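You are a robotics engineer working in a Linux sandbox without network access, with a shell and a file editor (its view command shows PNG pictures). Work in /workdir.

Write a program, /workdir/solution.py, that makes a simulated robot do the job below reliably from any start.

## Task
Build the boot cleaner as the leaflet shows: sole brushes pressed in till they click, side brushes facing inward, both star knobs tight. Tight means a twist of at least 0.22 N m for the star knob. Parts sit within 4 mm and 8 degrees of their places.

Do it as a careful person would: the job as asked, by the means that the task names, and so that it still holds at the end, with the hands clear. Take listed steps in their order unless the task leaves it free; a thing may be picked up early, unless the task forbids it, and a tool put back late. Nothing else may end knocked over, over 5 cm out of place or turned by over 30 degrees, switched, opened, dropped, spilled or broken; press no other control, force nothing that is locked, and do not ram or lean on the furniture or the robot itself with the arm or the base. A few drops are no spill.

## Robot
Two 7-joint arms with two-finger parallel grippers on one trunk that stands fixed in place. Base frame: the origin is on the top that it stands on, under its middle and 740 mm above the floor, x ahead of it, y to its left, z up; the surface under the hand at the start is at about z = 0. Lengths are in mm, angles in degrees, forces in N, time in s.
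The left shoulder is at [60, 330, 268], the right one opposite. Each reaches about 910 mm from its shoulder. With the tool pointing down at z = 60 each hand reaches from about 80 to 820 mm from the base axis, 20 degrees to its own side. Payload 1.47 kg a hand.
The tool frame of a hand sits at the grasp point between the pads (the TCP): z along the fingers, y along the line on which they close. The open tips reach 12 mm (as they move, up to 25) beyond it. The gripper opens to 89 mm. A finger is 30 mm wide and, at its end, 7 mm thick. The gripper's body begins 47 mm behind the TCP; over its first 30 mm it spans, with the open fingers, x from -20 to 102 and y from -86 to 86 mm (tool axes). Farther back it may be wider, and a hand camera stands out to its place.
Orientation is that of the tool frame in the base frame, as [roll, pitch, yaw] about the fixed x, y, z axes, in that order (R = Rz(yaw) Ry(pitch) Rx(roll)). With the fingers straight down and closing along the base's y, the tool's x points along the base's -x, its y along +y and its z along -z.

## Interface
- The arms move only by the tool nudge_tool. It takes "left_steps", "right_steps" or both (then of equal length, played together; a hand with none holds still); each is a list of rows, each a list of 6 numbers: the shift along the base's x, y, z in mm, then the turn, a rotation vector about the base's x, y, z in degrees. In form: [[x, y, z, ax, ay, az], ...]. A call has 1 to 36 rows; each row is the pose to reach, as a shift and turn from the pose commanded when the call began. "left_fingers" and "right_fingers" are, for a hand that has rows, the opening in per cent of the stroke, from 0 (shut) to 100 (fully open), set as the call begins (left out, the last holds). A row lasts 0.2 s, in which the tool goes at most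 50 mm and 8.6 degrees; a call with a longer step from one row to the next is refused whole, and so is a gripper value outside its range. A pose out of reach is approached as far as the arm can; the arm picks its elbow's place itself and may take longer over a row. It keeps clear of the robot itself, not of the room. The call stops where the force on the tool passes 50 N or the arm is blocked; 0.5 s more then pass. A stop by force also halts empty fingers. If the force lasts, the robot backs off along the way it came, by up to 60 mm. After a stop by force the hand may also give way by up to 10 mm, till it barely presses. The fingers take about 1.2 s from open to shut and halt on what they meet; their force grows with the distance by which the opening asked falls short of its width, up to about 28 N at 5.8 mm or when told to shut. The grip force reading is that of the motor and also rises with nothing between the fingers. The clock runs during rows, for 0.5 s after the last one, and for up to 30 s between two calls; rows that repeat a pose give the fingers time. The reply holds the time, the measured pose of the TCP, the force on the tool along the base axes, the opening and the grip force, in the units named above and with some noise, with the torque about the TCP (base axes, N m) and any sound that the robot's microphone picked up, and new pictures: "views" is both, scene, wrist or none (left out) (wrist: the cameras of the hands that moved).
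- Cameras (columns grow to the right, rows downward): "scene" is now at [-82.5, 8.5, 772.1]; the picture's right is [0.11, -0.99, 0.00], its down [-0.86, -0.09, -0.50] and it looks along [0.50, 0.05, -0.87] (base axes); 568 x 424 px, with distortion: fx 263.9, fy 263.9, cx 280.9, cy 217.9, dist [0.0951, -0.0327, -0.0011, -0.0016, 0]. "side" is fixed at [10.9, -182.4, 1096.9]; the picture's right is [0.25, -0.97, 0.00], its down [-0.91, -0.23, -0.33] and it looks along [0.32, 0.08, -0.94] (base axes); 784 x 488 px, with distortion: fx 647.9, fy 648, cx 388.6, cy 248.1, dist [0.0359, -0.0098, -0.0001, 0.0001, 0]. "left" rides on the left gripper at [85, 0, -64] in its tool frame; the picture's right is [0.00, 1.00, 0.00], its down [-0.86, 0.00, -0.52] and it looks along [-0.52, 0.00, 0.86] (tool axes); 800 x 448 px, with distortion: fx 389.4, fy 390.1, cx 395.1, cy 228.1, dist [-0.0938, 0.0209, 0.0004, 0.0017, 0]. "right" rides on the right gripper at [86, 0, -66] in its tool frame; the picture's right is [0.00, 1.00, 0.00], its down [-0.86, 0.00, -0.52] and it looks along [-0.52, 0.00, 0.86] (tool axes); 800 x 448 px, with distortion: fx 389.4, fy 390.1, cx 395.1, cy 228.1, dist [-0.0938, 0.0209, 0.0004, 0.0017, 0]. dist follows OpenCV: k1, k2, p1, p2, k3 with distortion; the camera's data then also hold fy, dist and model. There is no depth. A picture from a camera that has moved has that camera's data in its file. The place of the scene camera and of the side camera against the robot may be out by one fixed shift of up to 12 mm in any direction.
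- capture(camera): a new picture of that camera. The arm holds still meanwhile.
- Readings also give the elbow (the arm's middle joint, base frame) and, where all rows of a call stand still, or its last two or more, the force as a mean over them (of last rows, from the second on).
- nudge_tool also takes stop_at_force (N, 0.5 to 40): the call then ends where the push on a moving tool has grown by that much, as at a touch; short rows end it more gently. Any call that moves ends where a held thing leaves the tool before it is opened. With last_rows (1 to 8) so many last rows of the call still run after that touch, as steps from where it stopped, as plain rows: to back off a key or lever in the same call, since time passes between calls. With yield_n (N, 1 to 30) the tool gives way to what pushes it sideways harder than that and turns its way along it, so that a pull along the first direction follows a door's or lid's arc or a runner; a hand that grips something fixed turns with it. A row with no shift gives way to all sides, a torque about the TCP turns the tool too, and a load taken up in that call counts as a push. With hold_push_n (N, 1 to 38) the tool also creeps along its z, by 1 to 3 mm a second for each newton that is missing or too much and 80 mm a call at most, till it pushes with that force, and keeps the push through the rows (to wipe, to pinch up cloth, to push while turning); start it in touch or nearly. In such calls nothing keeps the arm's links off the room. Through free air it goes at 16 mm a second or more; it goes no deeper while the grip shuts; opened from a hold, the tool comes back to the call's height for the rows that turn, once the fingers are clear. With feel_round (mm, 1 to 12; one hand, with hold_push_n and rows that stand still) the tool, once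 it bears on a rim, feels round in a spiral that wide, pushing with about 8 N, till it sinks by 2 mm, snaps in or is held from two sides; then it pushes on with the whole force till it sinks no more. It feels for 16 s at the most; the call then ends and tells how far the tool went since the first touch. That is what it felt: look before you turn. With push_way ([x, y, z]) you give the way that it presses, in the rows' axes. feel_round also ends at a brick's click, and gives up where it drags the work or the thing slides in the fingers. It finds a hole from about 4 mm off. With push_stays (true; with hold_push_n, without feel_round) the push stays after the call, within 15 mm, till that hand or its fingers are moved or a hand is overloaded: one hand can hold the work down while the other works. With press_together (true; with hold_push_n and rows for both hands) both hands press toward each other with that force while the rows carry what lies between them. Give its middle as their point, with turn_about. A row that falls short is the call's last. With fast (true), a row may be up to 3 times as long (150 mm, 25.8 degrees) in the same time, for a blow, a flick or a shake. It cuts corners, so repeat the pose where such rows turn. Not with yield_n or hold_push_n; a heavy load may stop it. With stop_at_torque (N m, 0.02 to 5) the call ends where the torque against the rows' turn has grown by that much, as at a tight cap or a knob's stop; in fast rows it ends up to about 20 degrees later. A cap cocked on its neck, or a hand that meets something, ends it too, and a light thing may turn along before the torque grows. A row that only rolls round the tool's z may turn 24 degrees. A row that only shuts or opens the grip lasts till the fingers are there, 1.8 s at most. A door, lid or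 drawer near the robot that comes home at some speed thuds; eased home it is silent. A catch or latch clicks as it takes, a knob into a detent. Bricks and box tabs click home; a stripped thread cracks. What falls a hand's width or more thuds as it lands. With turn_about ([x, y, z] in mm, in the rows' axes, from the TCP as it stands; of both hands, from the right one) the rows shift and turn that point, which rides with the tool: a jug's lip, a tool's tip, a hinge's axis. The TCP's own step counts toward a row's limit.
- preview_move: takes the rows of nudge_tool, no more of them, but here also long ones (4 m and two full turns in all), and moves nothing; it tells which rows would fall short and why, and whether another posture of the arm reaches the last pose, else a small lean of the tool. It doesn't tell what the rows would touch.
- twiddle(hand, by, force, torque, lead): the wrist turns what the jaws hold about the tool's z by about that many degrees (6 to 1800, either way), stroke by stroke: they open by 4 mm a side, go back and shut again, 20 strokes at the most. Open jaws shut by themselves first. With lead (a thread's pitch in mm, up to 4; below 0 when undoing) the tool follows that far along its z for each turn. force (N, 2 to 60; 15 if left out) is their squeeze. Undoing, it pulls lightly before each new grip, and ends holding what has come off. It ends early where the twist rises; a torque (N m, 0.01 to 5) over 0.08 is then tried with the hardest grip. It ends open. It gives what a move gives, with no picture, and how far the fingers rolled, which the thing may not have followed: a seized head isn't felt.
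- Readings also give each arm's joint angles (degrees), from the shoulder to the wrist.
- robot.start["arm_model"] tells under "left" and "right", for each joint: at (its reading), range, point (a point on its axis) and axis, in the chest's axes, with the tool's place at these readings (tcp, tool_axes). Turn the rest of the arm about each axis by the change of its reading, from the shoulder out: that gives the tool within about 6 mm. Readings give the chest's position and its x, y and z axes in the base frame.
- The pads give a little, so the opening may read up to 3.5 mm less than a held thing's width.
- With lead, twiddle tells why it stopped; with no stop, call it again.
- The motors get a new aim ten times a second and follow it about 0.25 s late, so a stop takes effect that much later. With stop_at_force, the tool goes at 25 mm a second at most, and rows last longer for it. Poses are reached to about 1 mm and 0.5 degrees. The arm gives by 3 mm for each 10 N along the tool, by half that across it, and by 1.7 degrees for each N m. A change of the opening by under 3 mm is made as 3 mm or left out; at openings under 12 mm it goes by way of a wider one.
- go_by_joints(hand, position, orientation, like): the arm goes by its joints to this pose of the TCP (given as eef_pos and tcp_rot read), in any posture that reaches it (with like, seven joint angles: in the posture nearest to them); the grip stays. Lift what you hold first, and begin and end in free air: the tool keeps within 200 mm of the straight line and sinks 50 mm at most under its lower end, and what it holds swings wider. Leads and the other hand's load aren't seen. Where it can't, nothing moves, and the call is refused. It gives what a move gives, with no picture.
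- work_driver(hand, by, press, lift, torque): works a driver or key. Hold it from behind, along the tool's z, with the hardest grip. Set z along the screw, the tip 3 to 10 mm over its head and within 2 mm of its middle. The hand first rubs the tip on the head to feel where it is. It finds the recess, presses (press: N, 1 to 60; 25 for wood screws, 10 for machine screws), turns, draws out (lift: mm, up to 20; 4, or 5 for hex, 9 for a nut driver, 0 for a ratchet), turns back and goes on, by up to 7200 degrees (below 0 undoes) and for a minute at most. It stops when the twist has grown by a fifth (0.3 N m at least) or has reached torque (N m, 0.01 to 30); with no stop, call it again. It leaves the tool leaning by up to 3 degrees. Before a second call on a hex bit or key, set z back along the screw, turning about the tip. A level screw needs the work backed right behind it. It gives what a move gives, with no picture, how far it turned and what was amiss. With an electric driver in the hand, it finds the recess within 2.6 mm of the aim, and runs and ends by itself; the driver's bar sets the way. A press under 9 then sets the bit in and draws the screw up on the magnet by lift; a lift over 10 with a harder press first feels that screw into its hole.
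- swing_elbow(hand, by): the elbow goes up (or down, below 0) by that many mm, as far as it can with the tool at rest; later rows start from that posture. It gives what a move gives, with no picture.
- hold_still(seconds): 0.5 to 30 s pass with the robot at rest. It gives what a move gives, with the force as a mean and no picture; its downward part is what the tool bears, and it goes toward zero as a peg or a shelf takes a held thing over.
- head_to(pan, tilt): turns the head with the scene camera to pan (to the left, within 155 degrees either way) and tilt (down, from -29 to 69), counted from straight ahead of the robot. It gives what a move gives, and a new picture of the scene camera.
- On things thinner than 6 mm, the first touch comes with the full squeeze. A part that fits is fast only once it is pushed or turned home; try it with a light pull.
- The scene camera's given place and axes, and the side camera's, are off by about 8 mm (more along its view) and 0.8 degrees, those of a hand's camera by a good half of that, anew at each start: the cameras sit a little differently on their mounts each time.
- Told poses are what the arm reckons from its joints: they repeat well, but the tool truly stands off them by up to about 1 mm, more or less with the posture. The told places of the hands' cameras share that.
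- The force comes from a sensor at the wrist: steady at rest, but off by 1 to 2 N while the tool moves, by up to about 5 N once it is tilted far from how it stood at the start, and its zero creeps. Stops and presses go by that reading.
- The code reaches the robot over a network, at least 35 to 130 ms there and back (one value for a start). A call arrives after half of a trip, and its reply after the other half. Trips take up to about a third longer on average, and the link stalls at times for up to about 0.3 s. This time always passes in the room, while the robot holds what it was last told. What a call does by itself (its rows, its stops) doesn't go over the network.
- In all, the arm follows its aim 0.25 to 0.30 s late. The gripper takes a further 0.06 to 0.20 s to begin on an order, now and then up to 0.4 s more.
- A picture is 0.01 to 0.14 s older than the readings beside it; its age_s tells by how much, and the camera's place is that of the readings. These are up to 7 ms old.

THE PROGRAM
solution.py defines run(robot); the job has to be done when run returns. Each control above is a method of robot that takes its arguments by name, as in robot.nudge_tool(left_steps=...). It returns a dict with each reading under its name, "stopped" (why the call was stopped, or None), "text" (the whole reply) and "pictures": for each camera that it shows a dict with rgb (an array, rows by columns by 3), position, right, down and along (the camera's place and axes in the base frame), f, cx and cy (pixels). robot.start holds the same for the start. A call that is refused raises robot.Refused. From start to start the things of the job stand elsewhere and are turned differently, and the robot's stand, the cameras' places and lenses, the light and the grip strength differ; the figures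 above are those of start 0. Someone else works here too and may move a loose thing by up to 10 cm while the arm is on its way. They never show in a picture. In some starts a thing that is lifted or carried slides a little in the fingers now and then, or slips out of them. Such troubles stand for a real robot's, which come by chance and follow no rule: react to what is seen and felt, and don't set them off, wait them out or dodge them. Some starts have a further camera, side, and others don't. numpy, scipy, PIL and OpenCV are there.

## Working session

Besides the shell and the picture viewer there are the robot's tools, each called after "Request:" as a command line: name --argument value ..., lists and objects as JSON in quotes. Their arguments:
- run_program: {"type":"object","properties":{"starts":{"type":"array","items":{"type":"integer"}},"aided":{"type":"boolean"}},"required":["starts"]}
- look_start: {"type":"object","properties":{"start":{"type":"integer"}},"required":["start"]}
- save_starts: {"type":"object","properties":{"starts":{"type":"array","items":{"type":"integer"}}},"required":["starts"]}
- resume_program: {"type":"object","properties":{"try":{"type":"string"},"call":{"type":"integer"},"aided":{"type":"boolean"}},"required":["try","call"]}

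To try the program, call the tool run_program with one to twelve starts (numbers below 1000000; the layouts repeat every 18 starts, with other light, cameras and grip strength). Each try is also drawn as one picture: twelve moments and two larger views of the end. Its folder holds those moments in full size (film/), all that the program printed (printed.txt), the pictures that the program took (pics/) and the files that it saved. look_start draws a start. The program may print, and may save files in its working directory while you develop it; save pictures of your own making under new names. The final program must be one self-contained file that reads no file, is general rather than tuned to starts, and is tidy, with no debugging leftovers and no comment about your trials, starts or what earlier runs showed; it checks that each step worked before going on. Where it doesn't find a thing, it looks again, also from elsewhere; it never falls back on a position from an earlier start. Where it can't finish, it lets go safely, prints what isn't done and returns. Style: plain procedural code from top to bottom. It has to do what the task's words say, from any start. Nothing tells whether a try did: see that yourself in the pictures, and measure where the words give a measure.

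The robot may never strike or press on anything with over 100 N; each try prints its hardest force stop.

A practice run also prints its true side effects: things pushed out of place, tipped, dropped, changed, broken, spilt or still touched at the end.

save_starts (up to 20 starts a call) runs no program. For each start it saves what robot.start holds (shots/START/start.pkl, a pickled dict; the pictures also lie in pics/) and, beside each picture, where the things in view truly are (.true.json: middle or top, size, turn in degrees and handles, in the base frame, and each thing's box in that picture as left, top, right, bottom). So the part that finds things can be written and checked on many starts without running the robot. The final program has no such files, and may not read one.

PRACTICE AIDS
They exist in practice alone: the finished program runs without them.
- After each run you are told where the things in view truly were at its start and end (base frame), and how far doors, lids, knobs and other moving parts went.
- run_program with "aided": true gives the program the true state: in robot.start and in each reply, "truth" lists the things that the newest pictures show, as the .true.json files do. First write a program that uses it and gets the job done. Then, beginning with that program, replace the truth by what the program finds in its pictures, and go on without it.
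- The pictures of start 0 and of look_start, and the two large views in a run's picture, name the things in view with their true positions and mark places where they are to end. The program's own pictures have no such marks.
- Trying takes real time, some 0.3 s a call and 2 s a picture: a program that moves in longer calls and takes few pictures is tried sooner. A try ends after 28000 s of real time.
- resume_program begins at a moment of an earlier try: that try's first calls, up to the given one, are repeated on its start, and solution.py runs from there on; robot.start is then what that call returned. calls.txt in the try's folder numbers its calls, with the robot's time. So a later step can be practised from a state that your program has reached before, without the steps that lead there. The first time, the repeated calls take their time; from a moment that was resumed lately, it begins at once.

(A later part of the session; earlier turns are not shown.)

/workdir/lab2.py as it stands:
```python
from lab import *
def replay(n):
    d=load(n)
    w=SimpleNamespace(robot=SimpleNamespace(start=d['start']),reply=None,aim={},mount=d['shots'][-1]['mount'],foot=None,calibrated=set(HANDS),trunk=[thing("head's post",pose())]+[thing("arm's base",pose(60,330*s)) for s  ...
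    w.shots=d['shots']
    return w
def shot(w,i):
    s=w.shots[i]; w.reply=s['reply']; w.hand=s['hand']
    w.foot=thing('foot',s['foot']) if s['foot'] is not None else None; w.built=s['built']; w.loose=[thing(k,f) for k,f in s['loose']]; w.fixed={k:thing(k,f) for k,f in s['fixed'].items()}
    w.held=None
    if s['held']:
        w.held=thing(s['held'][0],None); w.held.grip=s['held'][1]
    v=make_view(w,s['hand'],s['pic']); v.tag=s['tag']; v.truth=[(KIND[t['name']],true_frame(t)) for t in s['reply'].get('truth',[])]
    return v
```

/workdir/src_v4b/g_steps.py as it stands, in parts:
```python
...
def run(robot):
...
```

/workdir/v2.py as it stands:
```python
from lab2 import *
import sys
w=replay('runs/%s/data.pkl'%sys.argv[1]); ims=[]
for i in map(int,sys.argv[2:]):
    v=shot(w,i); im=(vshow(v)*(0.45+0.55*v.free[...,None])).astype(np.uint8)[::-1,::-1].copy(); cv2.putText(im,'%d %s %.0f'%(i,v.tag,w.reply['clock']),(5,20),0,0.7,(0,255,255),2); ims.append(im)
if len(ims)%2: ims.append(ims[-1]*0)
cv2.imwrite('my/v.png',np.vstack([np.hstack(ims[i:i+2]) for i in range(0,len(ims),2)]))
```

```bash
cd /workdir; awk '$1>=290' runs/028_start38/log.txt | grep -v "look_from\| state " | cut -c1-140; echo; awk '$1>=185' runs/028_start40/log.txt | grep -v "look_from\| state \|locate_foot" | uniq -f1 | cut -c1-140
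```

```text
 290.1   feel_top -0.3
 290.1     reply r [378.5 -75.4 74.0] err [0 0 0] F [-6 -4 23] o 0.0  heard: snap 
 292.2     reply r [377.2 -77.1 92.5] err [-1 -2 -12] F [0 0 -0] o 0.0   
 293.5  press_home True
 293.5 PLAN mud bar [553 5 6] tilt 0 right 0 w 30 side 0 direct 
 297.9   look 36 see_part 
 297.9   see_part True [-1.5 -1.1 0.0 0.0 0.0 -0.6] 0.47
 305.4  close_on True [-0.5 0.0 0.3 0.0 0.0 0.0] 0.82
 310.4   haul True [294 9 109]
 310.4   look 38 build_in TRUE-held [2.2 -0.3 -0.4] z [-0.9 0.1]
 310.4   grip_holds True 5:0.8 30:0.4
 310.4   see_foot True [-0.6 -0.4 0.0 0.0 0.0 -0.0] 0.68
 315.2     reply r [293.1 7.8 58.7] err [0 -0 4] F [0 0 -0] o 6.0 F  u 12.3
 317.8  lower_into True 12.3 [-88 0]
 320.5   look 39 see_seated 
 320.5   see_seated False [-0.0 0.5 -0.8 0.0 0.0 -0.7] 0.49
 320.5 fetch RAISED Lost isn't fast in its seat
 333.5   locate_foot [-0.3 0.4 0.0 0.0 0.0 0.1] 0.25
 333.5   identify mud bar 4 0.02 ('[194 220 121 152 66]', False, False)
 333.5     TRUTH mine [179 206 129] true ([292.0, -16.0, 35.0], -93.0, 0)
 373.9   identify mud bar 10 0.05 ('[126 458 58 78 84]', False, False)
 373.9     TRUTH mine [104 461 60] true ([292.0, -16.0, 35.0], -93.0, 0)
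 385.6   identify mud bar 2 0.20 ('[77 478 0 -66 0]', True, False)
 385.6     TRUTH mine [77 478 22] true ([292.0, -16.0, 35.0], -93.0, 0)
 401.5   identify mud bar 3 0.12 ('[54 423 85 -109 81]', False, False)
 401.5     TRUTH mine [76 425 89] true ([292.0, -16.0, 35.0], -93.0, 0)
 440.2   identify mud bar 10 0.04 ('[79 463 0 110 0]', True, False)
 440.2     TRUTH mine [79 463 22] true ([292.0, -16.0, 35.0], -93.0, 0)
 456.4   identify mud bar 2 0.16 ('[71 469 0 -65 0]', True, False)
 456.4     TRUTH mine [71 469 22] true ([292.0, -16.0, 35.0], -93.0, 0)
 465.1   identify mud bar 2 0.10 ('[56 461 4 116 53]', False, False)
 465.1     TRUTH mine [72 469 18] true ([292.0, -16.0, 35.0], -93.0, 0)
 465.1 search RAISED Trouble a mud bar isn't to be found

 188.6 put_down RAISED Lost has been set down for a new look
 200.5   identify sole brush 4 1.62 ('[588 381 0 -55 0]', True, False)
 200.5     TRUTH mine [588 381 20] true ([591.0, 379.0, 19.0], 35.0, 0)
 200.5 PLAN sole brush [588 381 0] tilt 0 left 0 w 66 side 0 direct 
 214.1   look 31 see_part 
 214.1   see_part True [3.6 -0.0 0.0 0.0 0.0 0.1] 0.78
 222.1  close_on True [-0.8 0.0 -0.2 0.0 0.0 0.0] 0.75
 228.8   haul True [408 166 95]
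 228.8   look 33 build_in TRUE-held [-0.1 -0.1 -0.3] z [-1.6 -0.4]
 228.8   grip_holds True 58:0.8 15:0.5
 228.8   see_foot True [-0.3 -0.4 0.0 0.0 0.0 0.0] 0.71
 233.2     reply l [408.3 166.0 46.1] err [0 0 4] F [-0 1 0] o 42.2 F  u 13.8
 234.7  lower_into True 13.8 [0 56]
 238.8     reply l [375.3 165.0 74.7] err [0 -1 7] F [-0 0 0] o 0.0 F  
 240.9   feel_top -0.9
 240.9     reply l [376.2 164.6 73.6] err [0 0 0] F [-9 5 26] o 0.0  heard: snap 
 243.1     reply l [374.8 165.6 92.8] err [-1 1 -11] F [-0 0 -1] o 0.0   
 244.3  press_home True
 244.3 PLAN sole brush [208 392 0] tilt 0 left -168 w 66 side 0 direct 
 252.2   look 34 see_part 
 252.2   see_part True [-0.3 0.8 0.0 0.0 0.0 -0.1] 0.86
 260.8  close_on True [-0.8 0.0 -0.6 0.0 0.0 0.0] 0.84
 269.2   haul True [345 53 96]
 269.2   look 36 build_in TRUE-held [-0.3 -0.1 0.1] z [-4.1 1.8]
 269.2   grip_holds True 59:0.4 14:1.1
 269.2   see_foot True [-0.1 0.8 0.0 0.0 0.0 0.0] 0.71
 269.2     reply l [342.6 53.2 58.2] err [-2 -1 1] F [-0 0 -2] o 42.2   u 25.3
 271.5     reply l [342.6 53.6 50.1] err [-2 -1 3] F [0 0 0] o 42.2 F  u 17.1
 274.5   look 37 lower_into TRUE-held [-0.3 -0.9 -0.4] z [-4.6 1.3]
 274.5   grip_holds False 59:0.5 14:1.2
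 274.5  lower_into False 22.4 [0 -56]
 274.5 PUT DOWN
 281.5   haul True [140 -68 58]
 281.5     reply l [140.4 -69.0 32.3] err [0 -1 8] F [-0 -0 -1] o 42.2 F  u -0.3
 287.6 put_down RAISED Lost has been set down for a new look
 291.1   swing refused
 293.1   travel False left [210 -99 233]
 293.1   travel False left [173 -61 241]
 293.1   travel False left [224 -74 233]
 293.1   travel False left [224 -45 233]
 293.1   travel False left [135 -96 234]
 293.1   travel False left [172 -58 241]
 293.1   travel False left [209 -20 233]
 293.1   travel False left [158 -109 234]
 293.1   travel False left [171 -57 241]
 293.1   travel False left [184 -6 233]
 293.1   travel False left [184 -108 234]
 293.1   travel False left [169 -57 241]
 293.1   travel False left [155 -6 233]
 293.1   travel False left [206 -95 234]
 293.1   travel False left [168 -58 241]
 293.1   travel False left [219 -72 234]
 293.1   travel False left [167 -59 241]
 293.1   travel False left [218 -46 234]
 293.1   travel False left [167 -61 241]
 293.1   travel False left [205 -24 234]
 293.1   travel False left [168 -62 241]
 293.1   travel False left [131 -100 233]
 293.1   travel False left [182 -11 234]
 293.1   travel False left [169 -63 241]
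 293.1   travel False left [156 -114 233]
 293.1   travel False left [260 700 380]
 293.1 search RAISED Trouble the left hand can't get out of the way
 293.1   travel False left [260 700 380]
```

```bash
cd /workdir; tail -22 runs/028_start40/calls.txt | cut -c1-330; python3 v2.py 028_start38 36 39 40 41 42 43
```

```text
185 294.7 s preview_move
186 295.1 s preview_move
187 295.4 s preview_move
188 295.7 s preview_move
189 296.0 s preview_move
190 296.3 s preview_move
191 296.6 s preview_move
192 297.0 s preview_move
193 297.3 s preview_move
194 297.6 s preview_move
195 297.9 s preview_move
196 298.2 s preview_move
197 298.5 s preview_move
198 298.8 s preview_move
199 299.2 s preview_move
200 299.5 s preview_move
201 299.8 s preview_move
202 300.1 s preview_move
203 300.4 s preview_move
204 300.7 s preview_move
205 300.9 s preview_move
206 301.0 s preview_move
```

View /workdir/my/v.png

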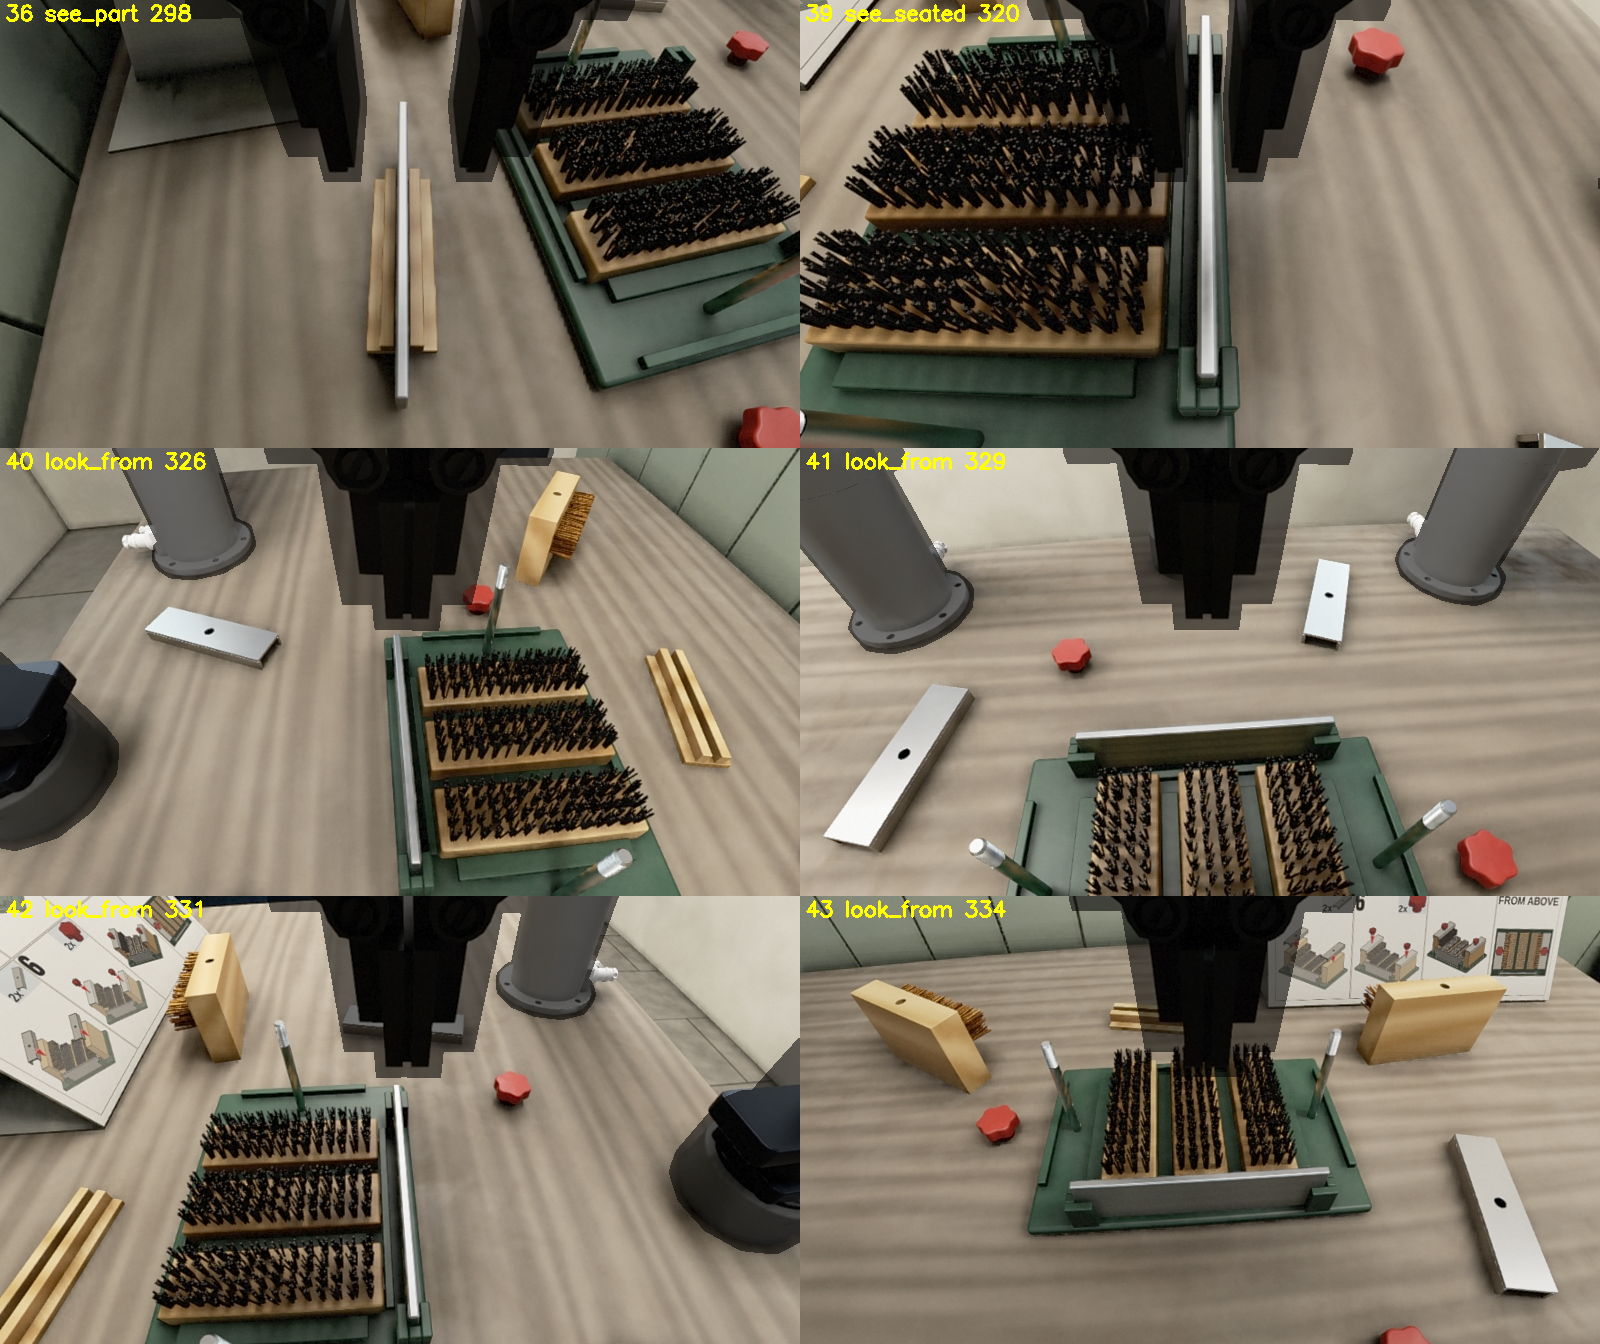

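View /workdir/runs/028_start40/film.png

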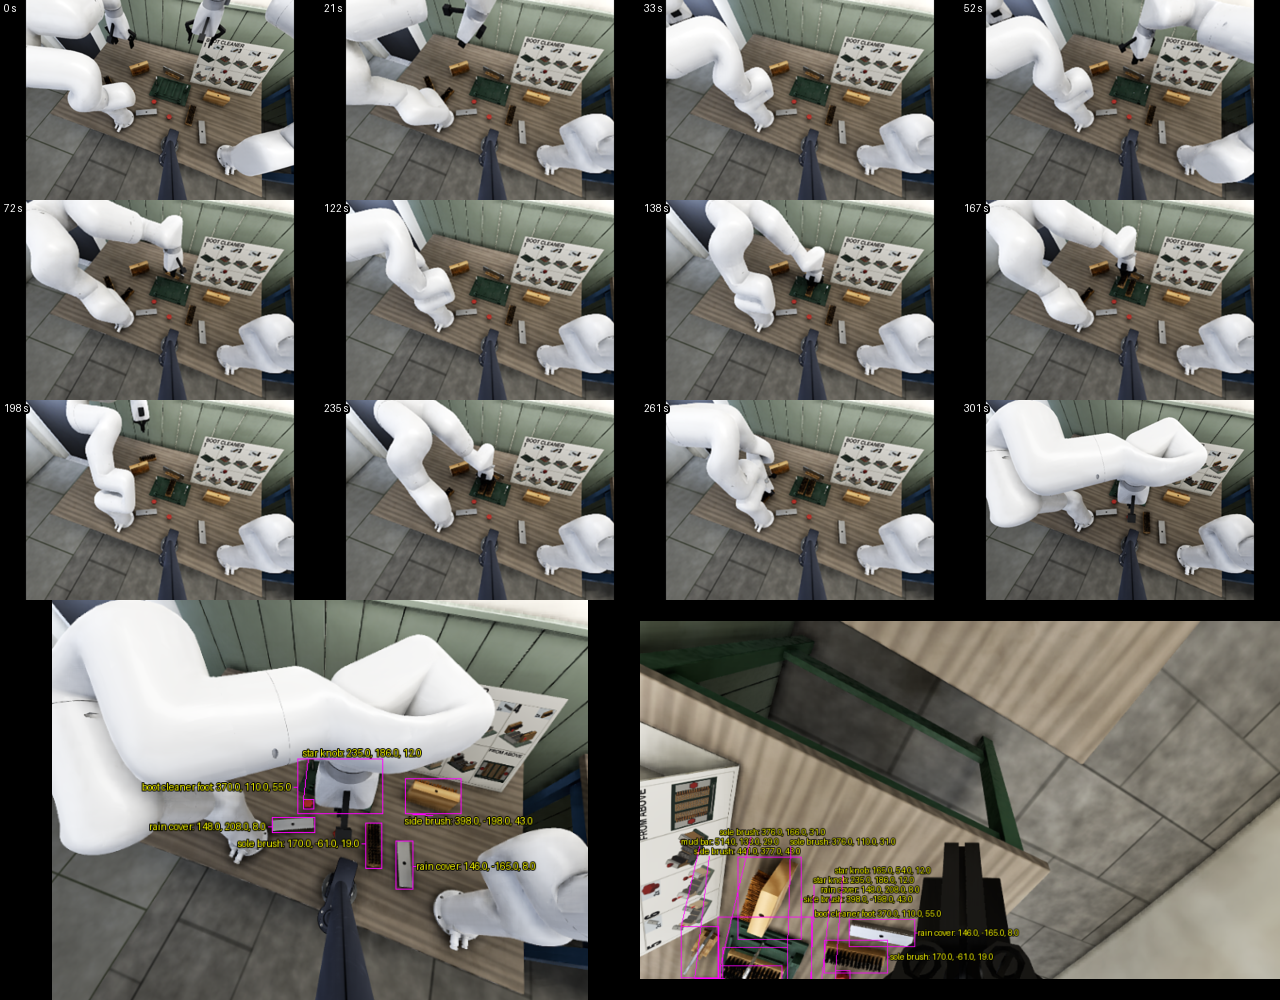

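```bash
cd /workdir; f(){ awk -v a=$2 -v b=${3:-99999} '$1>=a && $1<=b' runs/$1/log.txt | grep -v "look \| state \|locate_foot\|haul True\|reach False" | uniq -f1 | cut -c1-140; }; f 028_start36 1380; echo; grep -n "INJECTED" runs/028_start41/log.txt runs/028_start42/log.txt | cut -c1-90
```

```text
1381.3 HANDED True
1381.3 PUT DOWN
1393.5     reply r [283.6 -164.4 95.8] err [0 -0 7] F [0 0 -3] o 30.1 F  u -0.6
1399.1 put_down RAISED Lost has been set down for a new look
1414.6   identify side brush 4 1.77 ('[310 -163 0 -176 0]', True, False)
1414.6     TRUTH mine [311 -176 43] true ([311.0, -175.0, 43.0], -86.0, 0)
1414.6 PLAN side brush [310 -163 0] tilt 0 right 0 w 54 side 0 direct 
1424.6   see_part True [0.4 0.2 0.0 0.0 0.0 -0.1] 0.99
1432.3  close_on True [0.5 -0.0 0.2 0.0 0.0 0.0] 0.85
1439.2   grip_holds False 53:4.6 72:2.0
1439.2 PUT DOWN
1445.6     reply r [169.6 137.7 100.4] err [0 0 12] F [0 0 -3] o 30.1 F  u 3.9
1451.0  put down at [170 137 210]
1451.0 PLAN side brush [170 137 0] tilt 0 right 0 w 54 side 0 direct 
1452.0   swing refused
1458.2   see_part True [-0.2 -0.3 0.0 0.0 0.0 0.2] 0.99
1465.6  close_on True [-0.4 0.0 0.2 0.0 0.0 0.0] 0.96
1470.6   grip_holds True 52:0.2 72:0.1
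1470.6   see_foot True [1.4 -2.0 0.0 0.0 0.0 -0.0] 0.77
1477.9     reply r [371.7 -49.3 108.3] err [0 0 4] F [0 0 -3] o 30.1 F  u 11.8
1480.6  lower_into True 11.8 [0 -108]
1482.9   see_seated True [0.3 0.2 0.1 0.0 0.0 0.1] 0.92
1482.9 PLAN rain cover [157 -7 0] tilt 0 right 0 w 62 side 0 direct 
1487.2   see_part True [-0.0 0.0 0.0 0.0 0.0 0.1] 0.97
1494.4  close_on True [1.0 -0.0 -0.3 0.0 0.0 0.0] 0.63
1498.9 INJECTED DROP rain cover [304 -123 128]
1500.9 fetch RAISED Lost was dropped on purpose
1512.5   identify rain cover 4 2.13 ('[303 -119 0 172 0]', True, False)
1512.5     TRUTH mine [303 -119 7] true ([303.0, -119.0, 8.0], 82.0, 0)
1512.5 PLAN rain cover [319 -250 0] tilt 0 right 0 w 62 side 0 direct 
1524.5   see_part True [-1.2 0.0 0.0 0.0 0.0 -0.1] 0.97
1532.0  close_on True [0.5 0.0 -0.2 0.0 0.0 0.0] 0.81
1535.8 INJECTED DROP rain cover [370 -133 114]
1535.8     reply r [368.6 -138.5 145.5] err [-0 0 0] F [-0 1 -1] o 63.2  heard: thud 
1537.8 fetch RAISED Lost was dropped on purpose
1550.5   identify rain cover 4 0.05 ('[499 -137 21 -27 164]', False, False)
1550.5     TRUTH mine [498 -139 14] true ([392.0, -110.0, 15.0], -93.0, 25)
1571.1   identify rain cover 4 0.04 ('[477 -158 27 -60 138]', False, False)
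1571.1     TRUTH mine [481 -156 22] true ([392.0, -110.0, 15.0], -93.0, 25)
1589.4   identify rain cover 4 0.05 ('[484 -154 33 115 142]', False, False)
1589.4     TRUTH mine [480 -157 27] true ([392.0, -110.0, 15.0], -93.0, 25)
1628.4   identify rain cover 10 -0.01 ('[473 -132 26 121 121]', False, False)
1628.4     TRUTH mine [468 -136 22] true ([392.0, -110.0, 15.0], -93.0, 25)
1668.8   identify rain cover 10 0.00 ('[469 -149 34 -62 128]', False, False)
1668.8     TRUTH mine [474 -146 29] true ([392.0, -110.0, 15.0], -93.0, 25)
1668.8 search RAISED Trouble a rain cover isn't to be found

runs/028_start41/log.txt:50: 226.6 INJECTED DROP sole brush [355 116 132]
runs/028_start41/log.txt:118: 429.7 INJECTED DROP mud bar [355 16 145]
runs/028_start41/log.txt:137: 498.1 INJECTED DROP mud bar [291 33 89]
runs/028_start41/log.txt:248: 805.2 INJECTED DROP rain cover [399 -20 139]
runs/028_start41/log.txt:358:1128.0 INJECTED DROP star knob [286 -194 123]
runs/028_start41/log.txt:374:1171.6 INJECTED DROP star knob [363 204 113]
runs/028_start42/log.txt:342: 901.7 INJECTED DROP rain cover [371 207 140]
runs/028_start42/log.txt:366: 976.1 INJECTED DROP star knob [389 -36 140]
runs/028_start42/log.txt:398:1072.7 INJECTED DROP star knob [234 247 50]
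```

```bash
cd /workdir; f(){ awk -v a=$2 -v b=${3:-99999} '$1>=a && $1<=b' runs/$1/log.txt | grep -v "look \| state \|locate_foot\|haul True\|reach False\|PUT DOWN" | uniq -f1 | cut -c1-125; }; t=$(grep "INJECTED DROP star" runs/028_start42/log.txt | tail -1 | awk '{print $1}'); f 028_start42 $t | head -75
```

```text
1072.7 INJECTED DROP star knob [234 247 50]
1075.0 fetch RAISED Lost was dropped on purpose
1092.7   identify star knob 4 1.56 ('[203 327 24 59 178]', False, False)
1092.7     TRUTH mine [203 328 12] true None
1092.7 PLAN star knob [203 327 24] tilt 178 left -168 w 59.5 side 0 via 
1120.6  close_on False  0.77
1120.6 take RAISED Lost couldn't be gripped as it lies
1133.3   identify star knob 2 1.75 ('[203 327 24 -120 179]', False, False)
1133.3     TRUTH mine [202 327 12] true None
1133.3 PLAN star knob [203 327 24] tilt 179 left 0 w 59.5 side 0 via 
1155.1  close_on True [1.0 1.8 1.8 -0.0 -0.0 0.0] 0.50
1168.9     reply l [330.2 401.2 29.7] err [1 -0 7] F [-0 -0 -1] o 35.6 F  u 19.8
1174.9 put_down RAISED Lost has been set down for a new look
1186.9   identify star knob 4 0.73 ('[332 398 28 67 138]', False, False)
1186.9     TRUTH mine [333 390 20] true None
1207.3   identify star knob 4 1.43 ('[331 402 18 -30 95]', False, False)
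1207.3     TRUTH mine [334 391 17] true None
1207.3 PLAN star knob [331 402 18] tilt 95 left 0 w 59.5 side 0 via 
1227.2  close_on True [-0.7 -0.1 1.4 0.0 -0.0 -0.0] 0.58
1234.5     reply l [332.1 371.7 31.1] err [1 0 7] F [-0 -0 -0] o 35.3 F  u 6.1
1240.5 put_down RAISED Lost has been set down for a new look
1255.3   identify star knob 4 1.32 ('[330 382 6 -9 55]', False, False)
1255.3     TRUTH mine [332 373 13] true None
1255.3 PLAN star knob [330 382 6] tilt 55 left 0 w 59.5 side 0 via 
1274.6  close_on True [1.2 -1.6 0.9 -0.0 0.0 0.0] 0.73
1282.8     reply l [329.4 370.0 29.5] err [0 0 7] F [-1 -0 -1] o 35.6 F  u -0.9
1288.7 put_down RAISED Lost has been set down for a new look
1302.7   identify star knob 4 2.28 ('[330 362 0 -152 0]', True, False)
1302.7     TRUTH mine [330 362 12] true None
1302.7 PLAN star knob [330 362 0] tilt 0 left 0 w 59.5 side 0 direct 
1315.4   see_part True [-0.2 0.2 0.0 0.0 0.0 0.6] 0.84
1322.9  close_on True [0.1 -0.1 -0.6 0.0 0.0 0.0] 0.66
1327.4   grip_holds True 77:0.8 34:0.9
1327.4   see_foot True [-0.6 -0.3 0.0 0.0 0.0 0.0] 0.80
1329.0     reply l [371.9 208.8 139.0] err [0 -0 4] F [-1 -1 -0] o 35.6 F  u 107.1
1332.8     reply l [372.3 209.1 138.8] err [0 0 -9] F [-0 0 -1] o 35.6 F  u 106.9
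1334.3   takes_thread True
1334.3  lower_into True 106.9 [0 108]
1334.3     reply l [372.8 208.7 137.9] err [0 0 0] F [-0 -0 -1] o 52.1   
1401.8     reply l [373.1 207.6 132.6] err [0 0 0] F [-0 -1 -1] o 52.1   
1467.8     reply l [372.6 208.9 132.7] err [0 0 0] F [-0 0 -1] o 53.3 the twist at the wrist rose to the torque asked fo  
1507.1     reply l [372.4 208.2 147.4] err [0 -1 7] F [-0 0 0] o 0.0 F  
1509.2   feel_top -0.9
1510.5  tighten True
1510.5 DRAG star knob [403 -64 16]
1525.2     reply r [403.8 -63.6 48.3] err [1 1 24] F [-0 0 0] o 0.0 F  
1531.8     reply r [391.0 -133.0 154.8] err [-1 -0 -4] F [-0 0 -0] o 0.0   
1533.6 draw_clear RAISED Lost had to be drawn clear
1533.6     reply r [391.7 -133.0 161.1] err [0 -0 -4] F [-0 -0 -0] o 0.0   
1544.6   identify star knob 4 1.64 ('[394 -131 24 -124 180]', False, False)
1544.6     TRUTH mine [394 -131 12] true ([392.0, -130.0, 12.0], -3.0, 180)
1544.6 PLAN star knob [394 -131 24] tilt 180 right 0 w 59.5 side 0 via 
1568.0     reply r [386.2 -132.8 28.2] err [-1 2 3] F [-2 3 9] o 35.6   
1569.9  close_on True [0.3 0.2 2.8 -0.0 0.0 -0.0] 0.65
1569.9     reply r [385.8 -133.8 28.3] err [-1 1 8] F [-2 1 2] o 35.6 F  u 23.5
1575.8 put_down RAISED Lost can't be brought to a free spot
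1588.9   identify star knob 4 1.59 ('[394 -132 24 -62 180]', False, False)
1588.9     TRUTH mine [394 -132 12] true None
1588.9 PLAN star knob [394 -132 24] tilt 180 right 0 w 59.5 side 0 via 
1612.1     reply r [387.2 -134.7 28.3] err [0 0 3] F [-0 1 5] o 35.3   
1613.5  close_on True [0.0 -0.1 2.5 -0.0 0.0 -0.0] 0.59
1613.5     reply r [386.9 -135.0 28.3] err [0 0 8] F [-0 0 0] o 35.3 F  u 23.8
1619.0 put_down RAISED Lost can't be brought to a free spot
1632.6   identify star knob 4 1.60 ('[394 -133 24 56 179]', False, False)
1632.6     TRUTH mine [394 -133 12] true None
1632.6 PLAN star knob [394 -133 24] tilt 179 right 0 w 59.5 side 0 via 
1654.5     reply r [388.3 -136.7 28.3] err [1 1 3] F [-1 1 8] o 35.6   
1656.0  close_on True [-0.3 -0.1 2.5 -0.0 0.0 0.0] 0.67
1656.0     reply r [388.4 -136.7 28.3] err [1 1 8] F [-0 0 0] o 35.6 F  u 23.9
1661.4 put_down RAISED Lost can't be brought to a free spot
1675.1   identify star knob 4 1.61 ('[394 -134 24 176 179]', False, False)
1675.1     TRUTH mine [395 -134 12] true ([393.0, -133.0, 12.0], -3.0, 180)
1675.1 PLAN star knob [394 -134 24] tilt 179 right 0 w 59.5 side 0 via 
1698.8     reply r [387.4 -136.9 28.1] err [-1 1 3] F [-2 0 12] o 35.6   
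1700.2  close_on True [-0.6 0.4 2.4 0.0 0.0 0.0] 0.64
```

```bash
cd /workdir; awk '$1>=1537 && $1<=1551' runs/028_start36/log.txt | grep look; python3 - <<'EOF'
import subprocess,re
l=[int(x.split()[2]) for x in open('/workdir/runs/028_start36/log.txt') if ' look ' in x and 1537<float(x.split()[0])<1551]
subprocess.run(['python3','v2.py','028_start36']+[str(i) for i in l])
EOF
f(){ awk -v a=$2 -v b=${3:-99999} '$1>=a && $1<=b' runs/$1/log.txt | grep -v "look \| state \|locate_foot\|haul True\|reach False\|PUT DOWN" | uniq -f1 | cut -c1-125; }; f 028_start41 1171 | grep -v "reply\|see_\|grip_h" | head -30
```

```text
1542.8   look 194 look_from 
1545.2   look 195 look_from 
1547.9   look 196 look_from 
1550.5   look 197 look_from 
1171.6 INJECTED DROP star knob [363 204 113]
1173.7 fetch RAISED Lost was dropped on purpose
1186.3   identify star knob 4 1.42 ('[350 218 18 -3 95]', False, False)
1186.3     TRUTH mine [347 230 17] true ([346.0, 229.0, 18.0], 21.0, 94)
1186.3 PLAN star knob [350 218 18] tilt 95 left 0 w 59.5 side 0 via 
1210.6  close_on True [1.5 0.4 0.0 0.0 -0.0 0.0] 0.64
1225.4 put_down RAISED Lost has been set down for a new look
1238.4   identify star knob 4 2.27 ('[333 261 0 92 0]', True, False)
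1238.4     TRUTH mine [333 261 12] true ([332.0, 261.0, 12.0], 32.0, 0)
1238.4 PLAN star knob [333 261 0] tilt 0 left 0 w 59.5 side 0 direct 
1259.0  close_on True [-0.0 -0.0 -0.0 0.0 0.0 0.0] 0.70
1269.8   takes_thread True
1269.8  lower_into True 107.3 [0 108]
1445.0   feel_top 0.2
1446.2  tighten True
1446.2 PLAN star knob [367 -231 24] tilt 177 right 0 w 59.5 side 0 via 
1469.7  close_on True [-0.3 0.6 2.1 0.0 -0.0 -0.0] 0.66
1474.0 put_down RAISED Lost can't be brought to a free spot
1490.0   identify star knob 4 1.48 ('[368 -229 24 -142 180]', False, False)
1490.0     TRUTH mine [368 -229 12] true None
1490.0 PLAN star knob [368 -229 24] tilt 180 right 0 w 59.5 side 0 via 
1513.3  close_on True [3.5 -0.8 3.9 -0.0 0.0 -0.0] 0.62
1517.4 put_down RAISED Lost can't be brought to a free spot
1531.2   identify star knob 4 1.53 ('[367 -229 24 -24 179]', False, False)
1531.2     TRUTH mine [367 -229 12] true None
1531.2 PLAN star knob [367 -229 24] tilt 179 right 0 w 59.5 side 0 via 
1557.0  close_on True [0.1 -0.0 2.7 0.0 0.0 0.0] 0.78
1561.7 put_down RAISED Lost can't be brought to a free spot
1573.4   identify star knob 4 1.53 ('[367 -227 24 37 180]', False, False)
1573.4     TRUTH mine [367 -227 12] true None
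```

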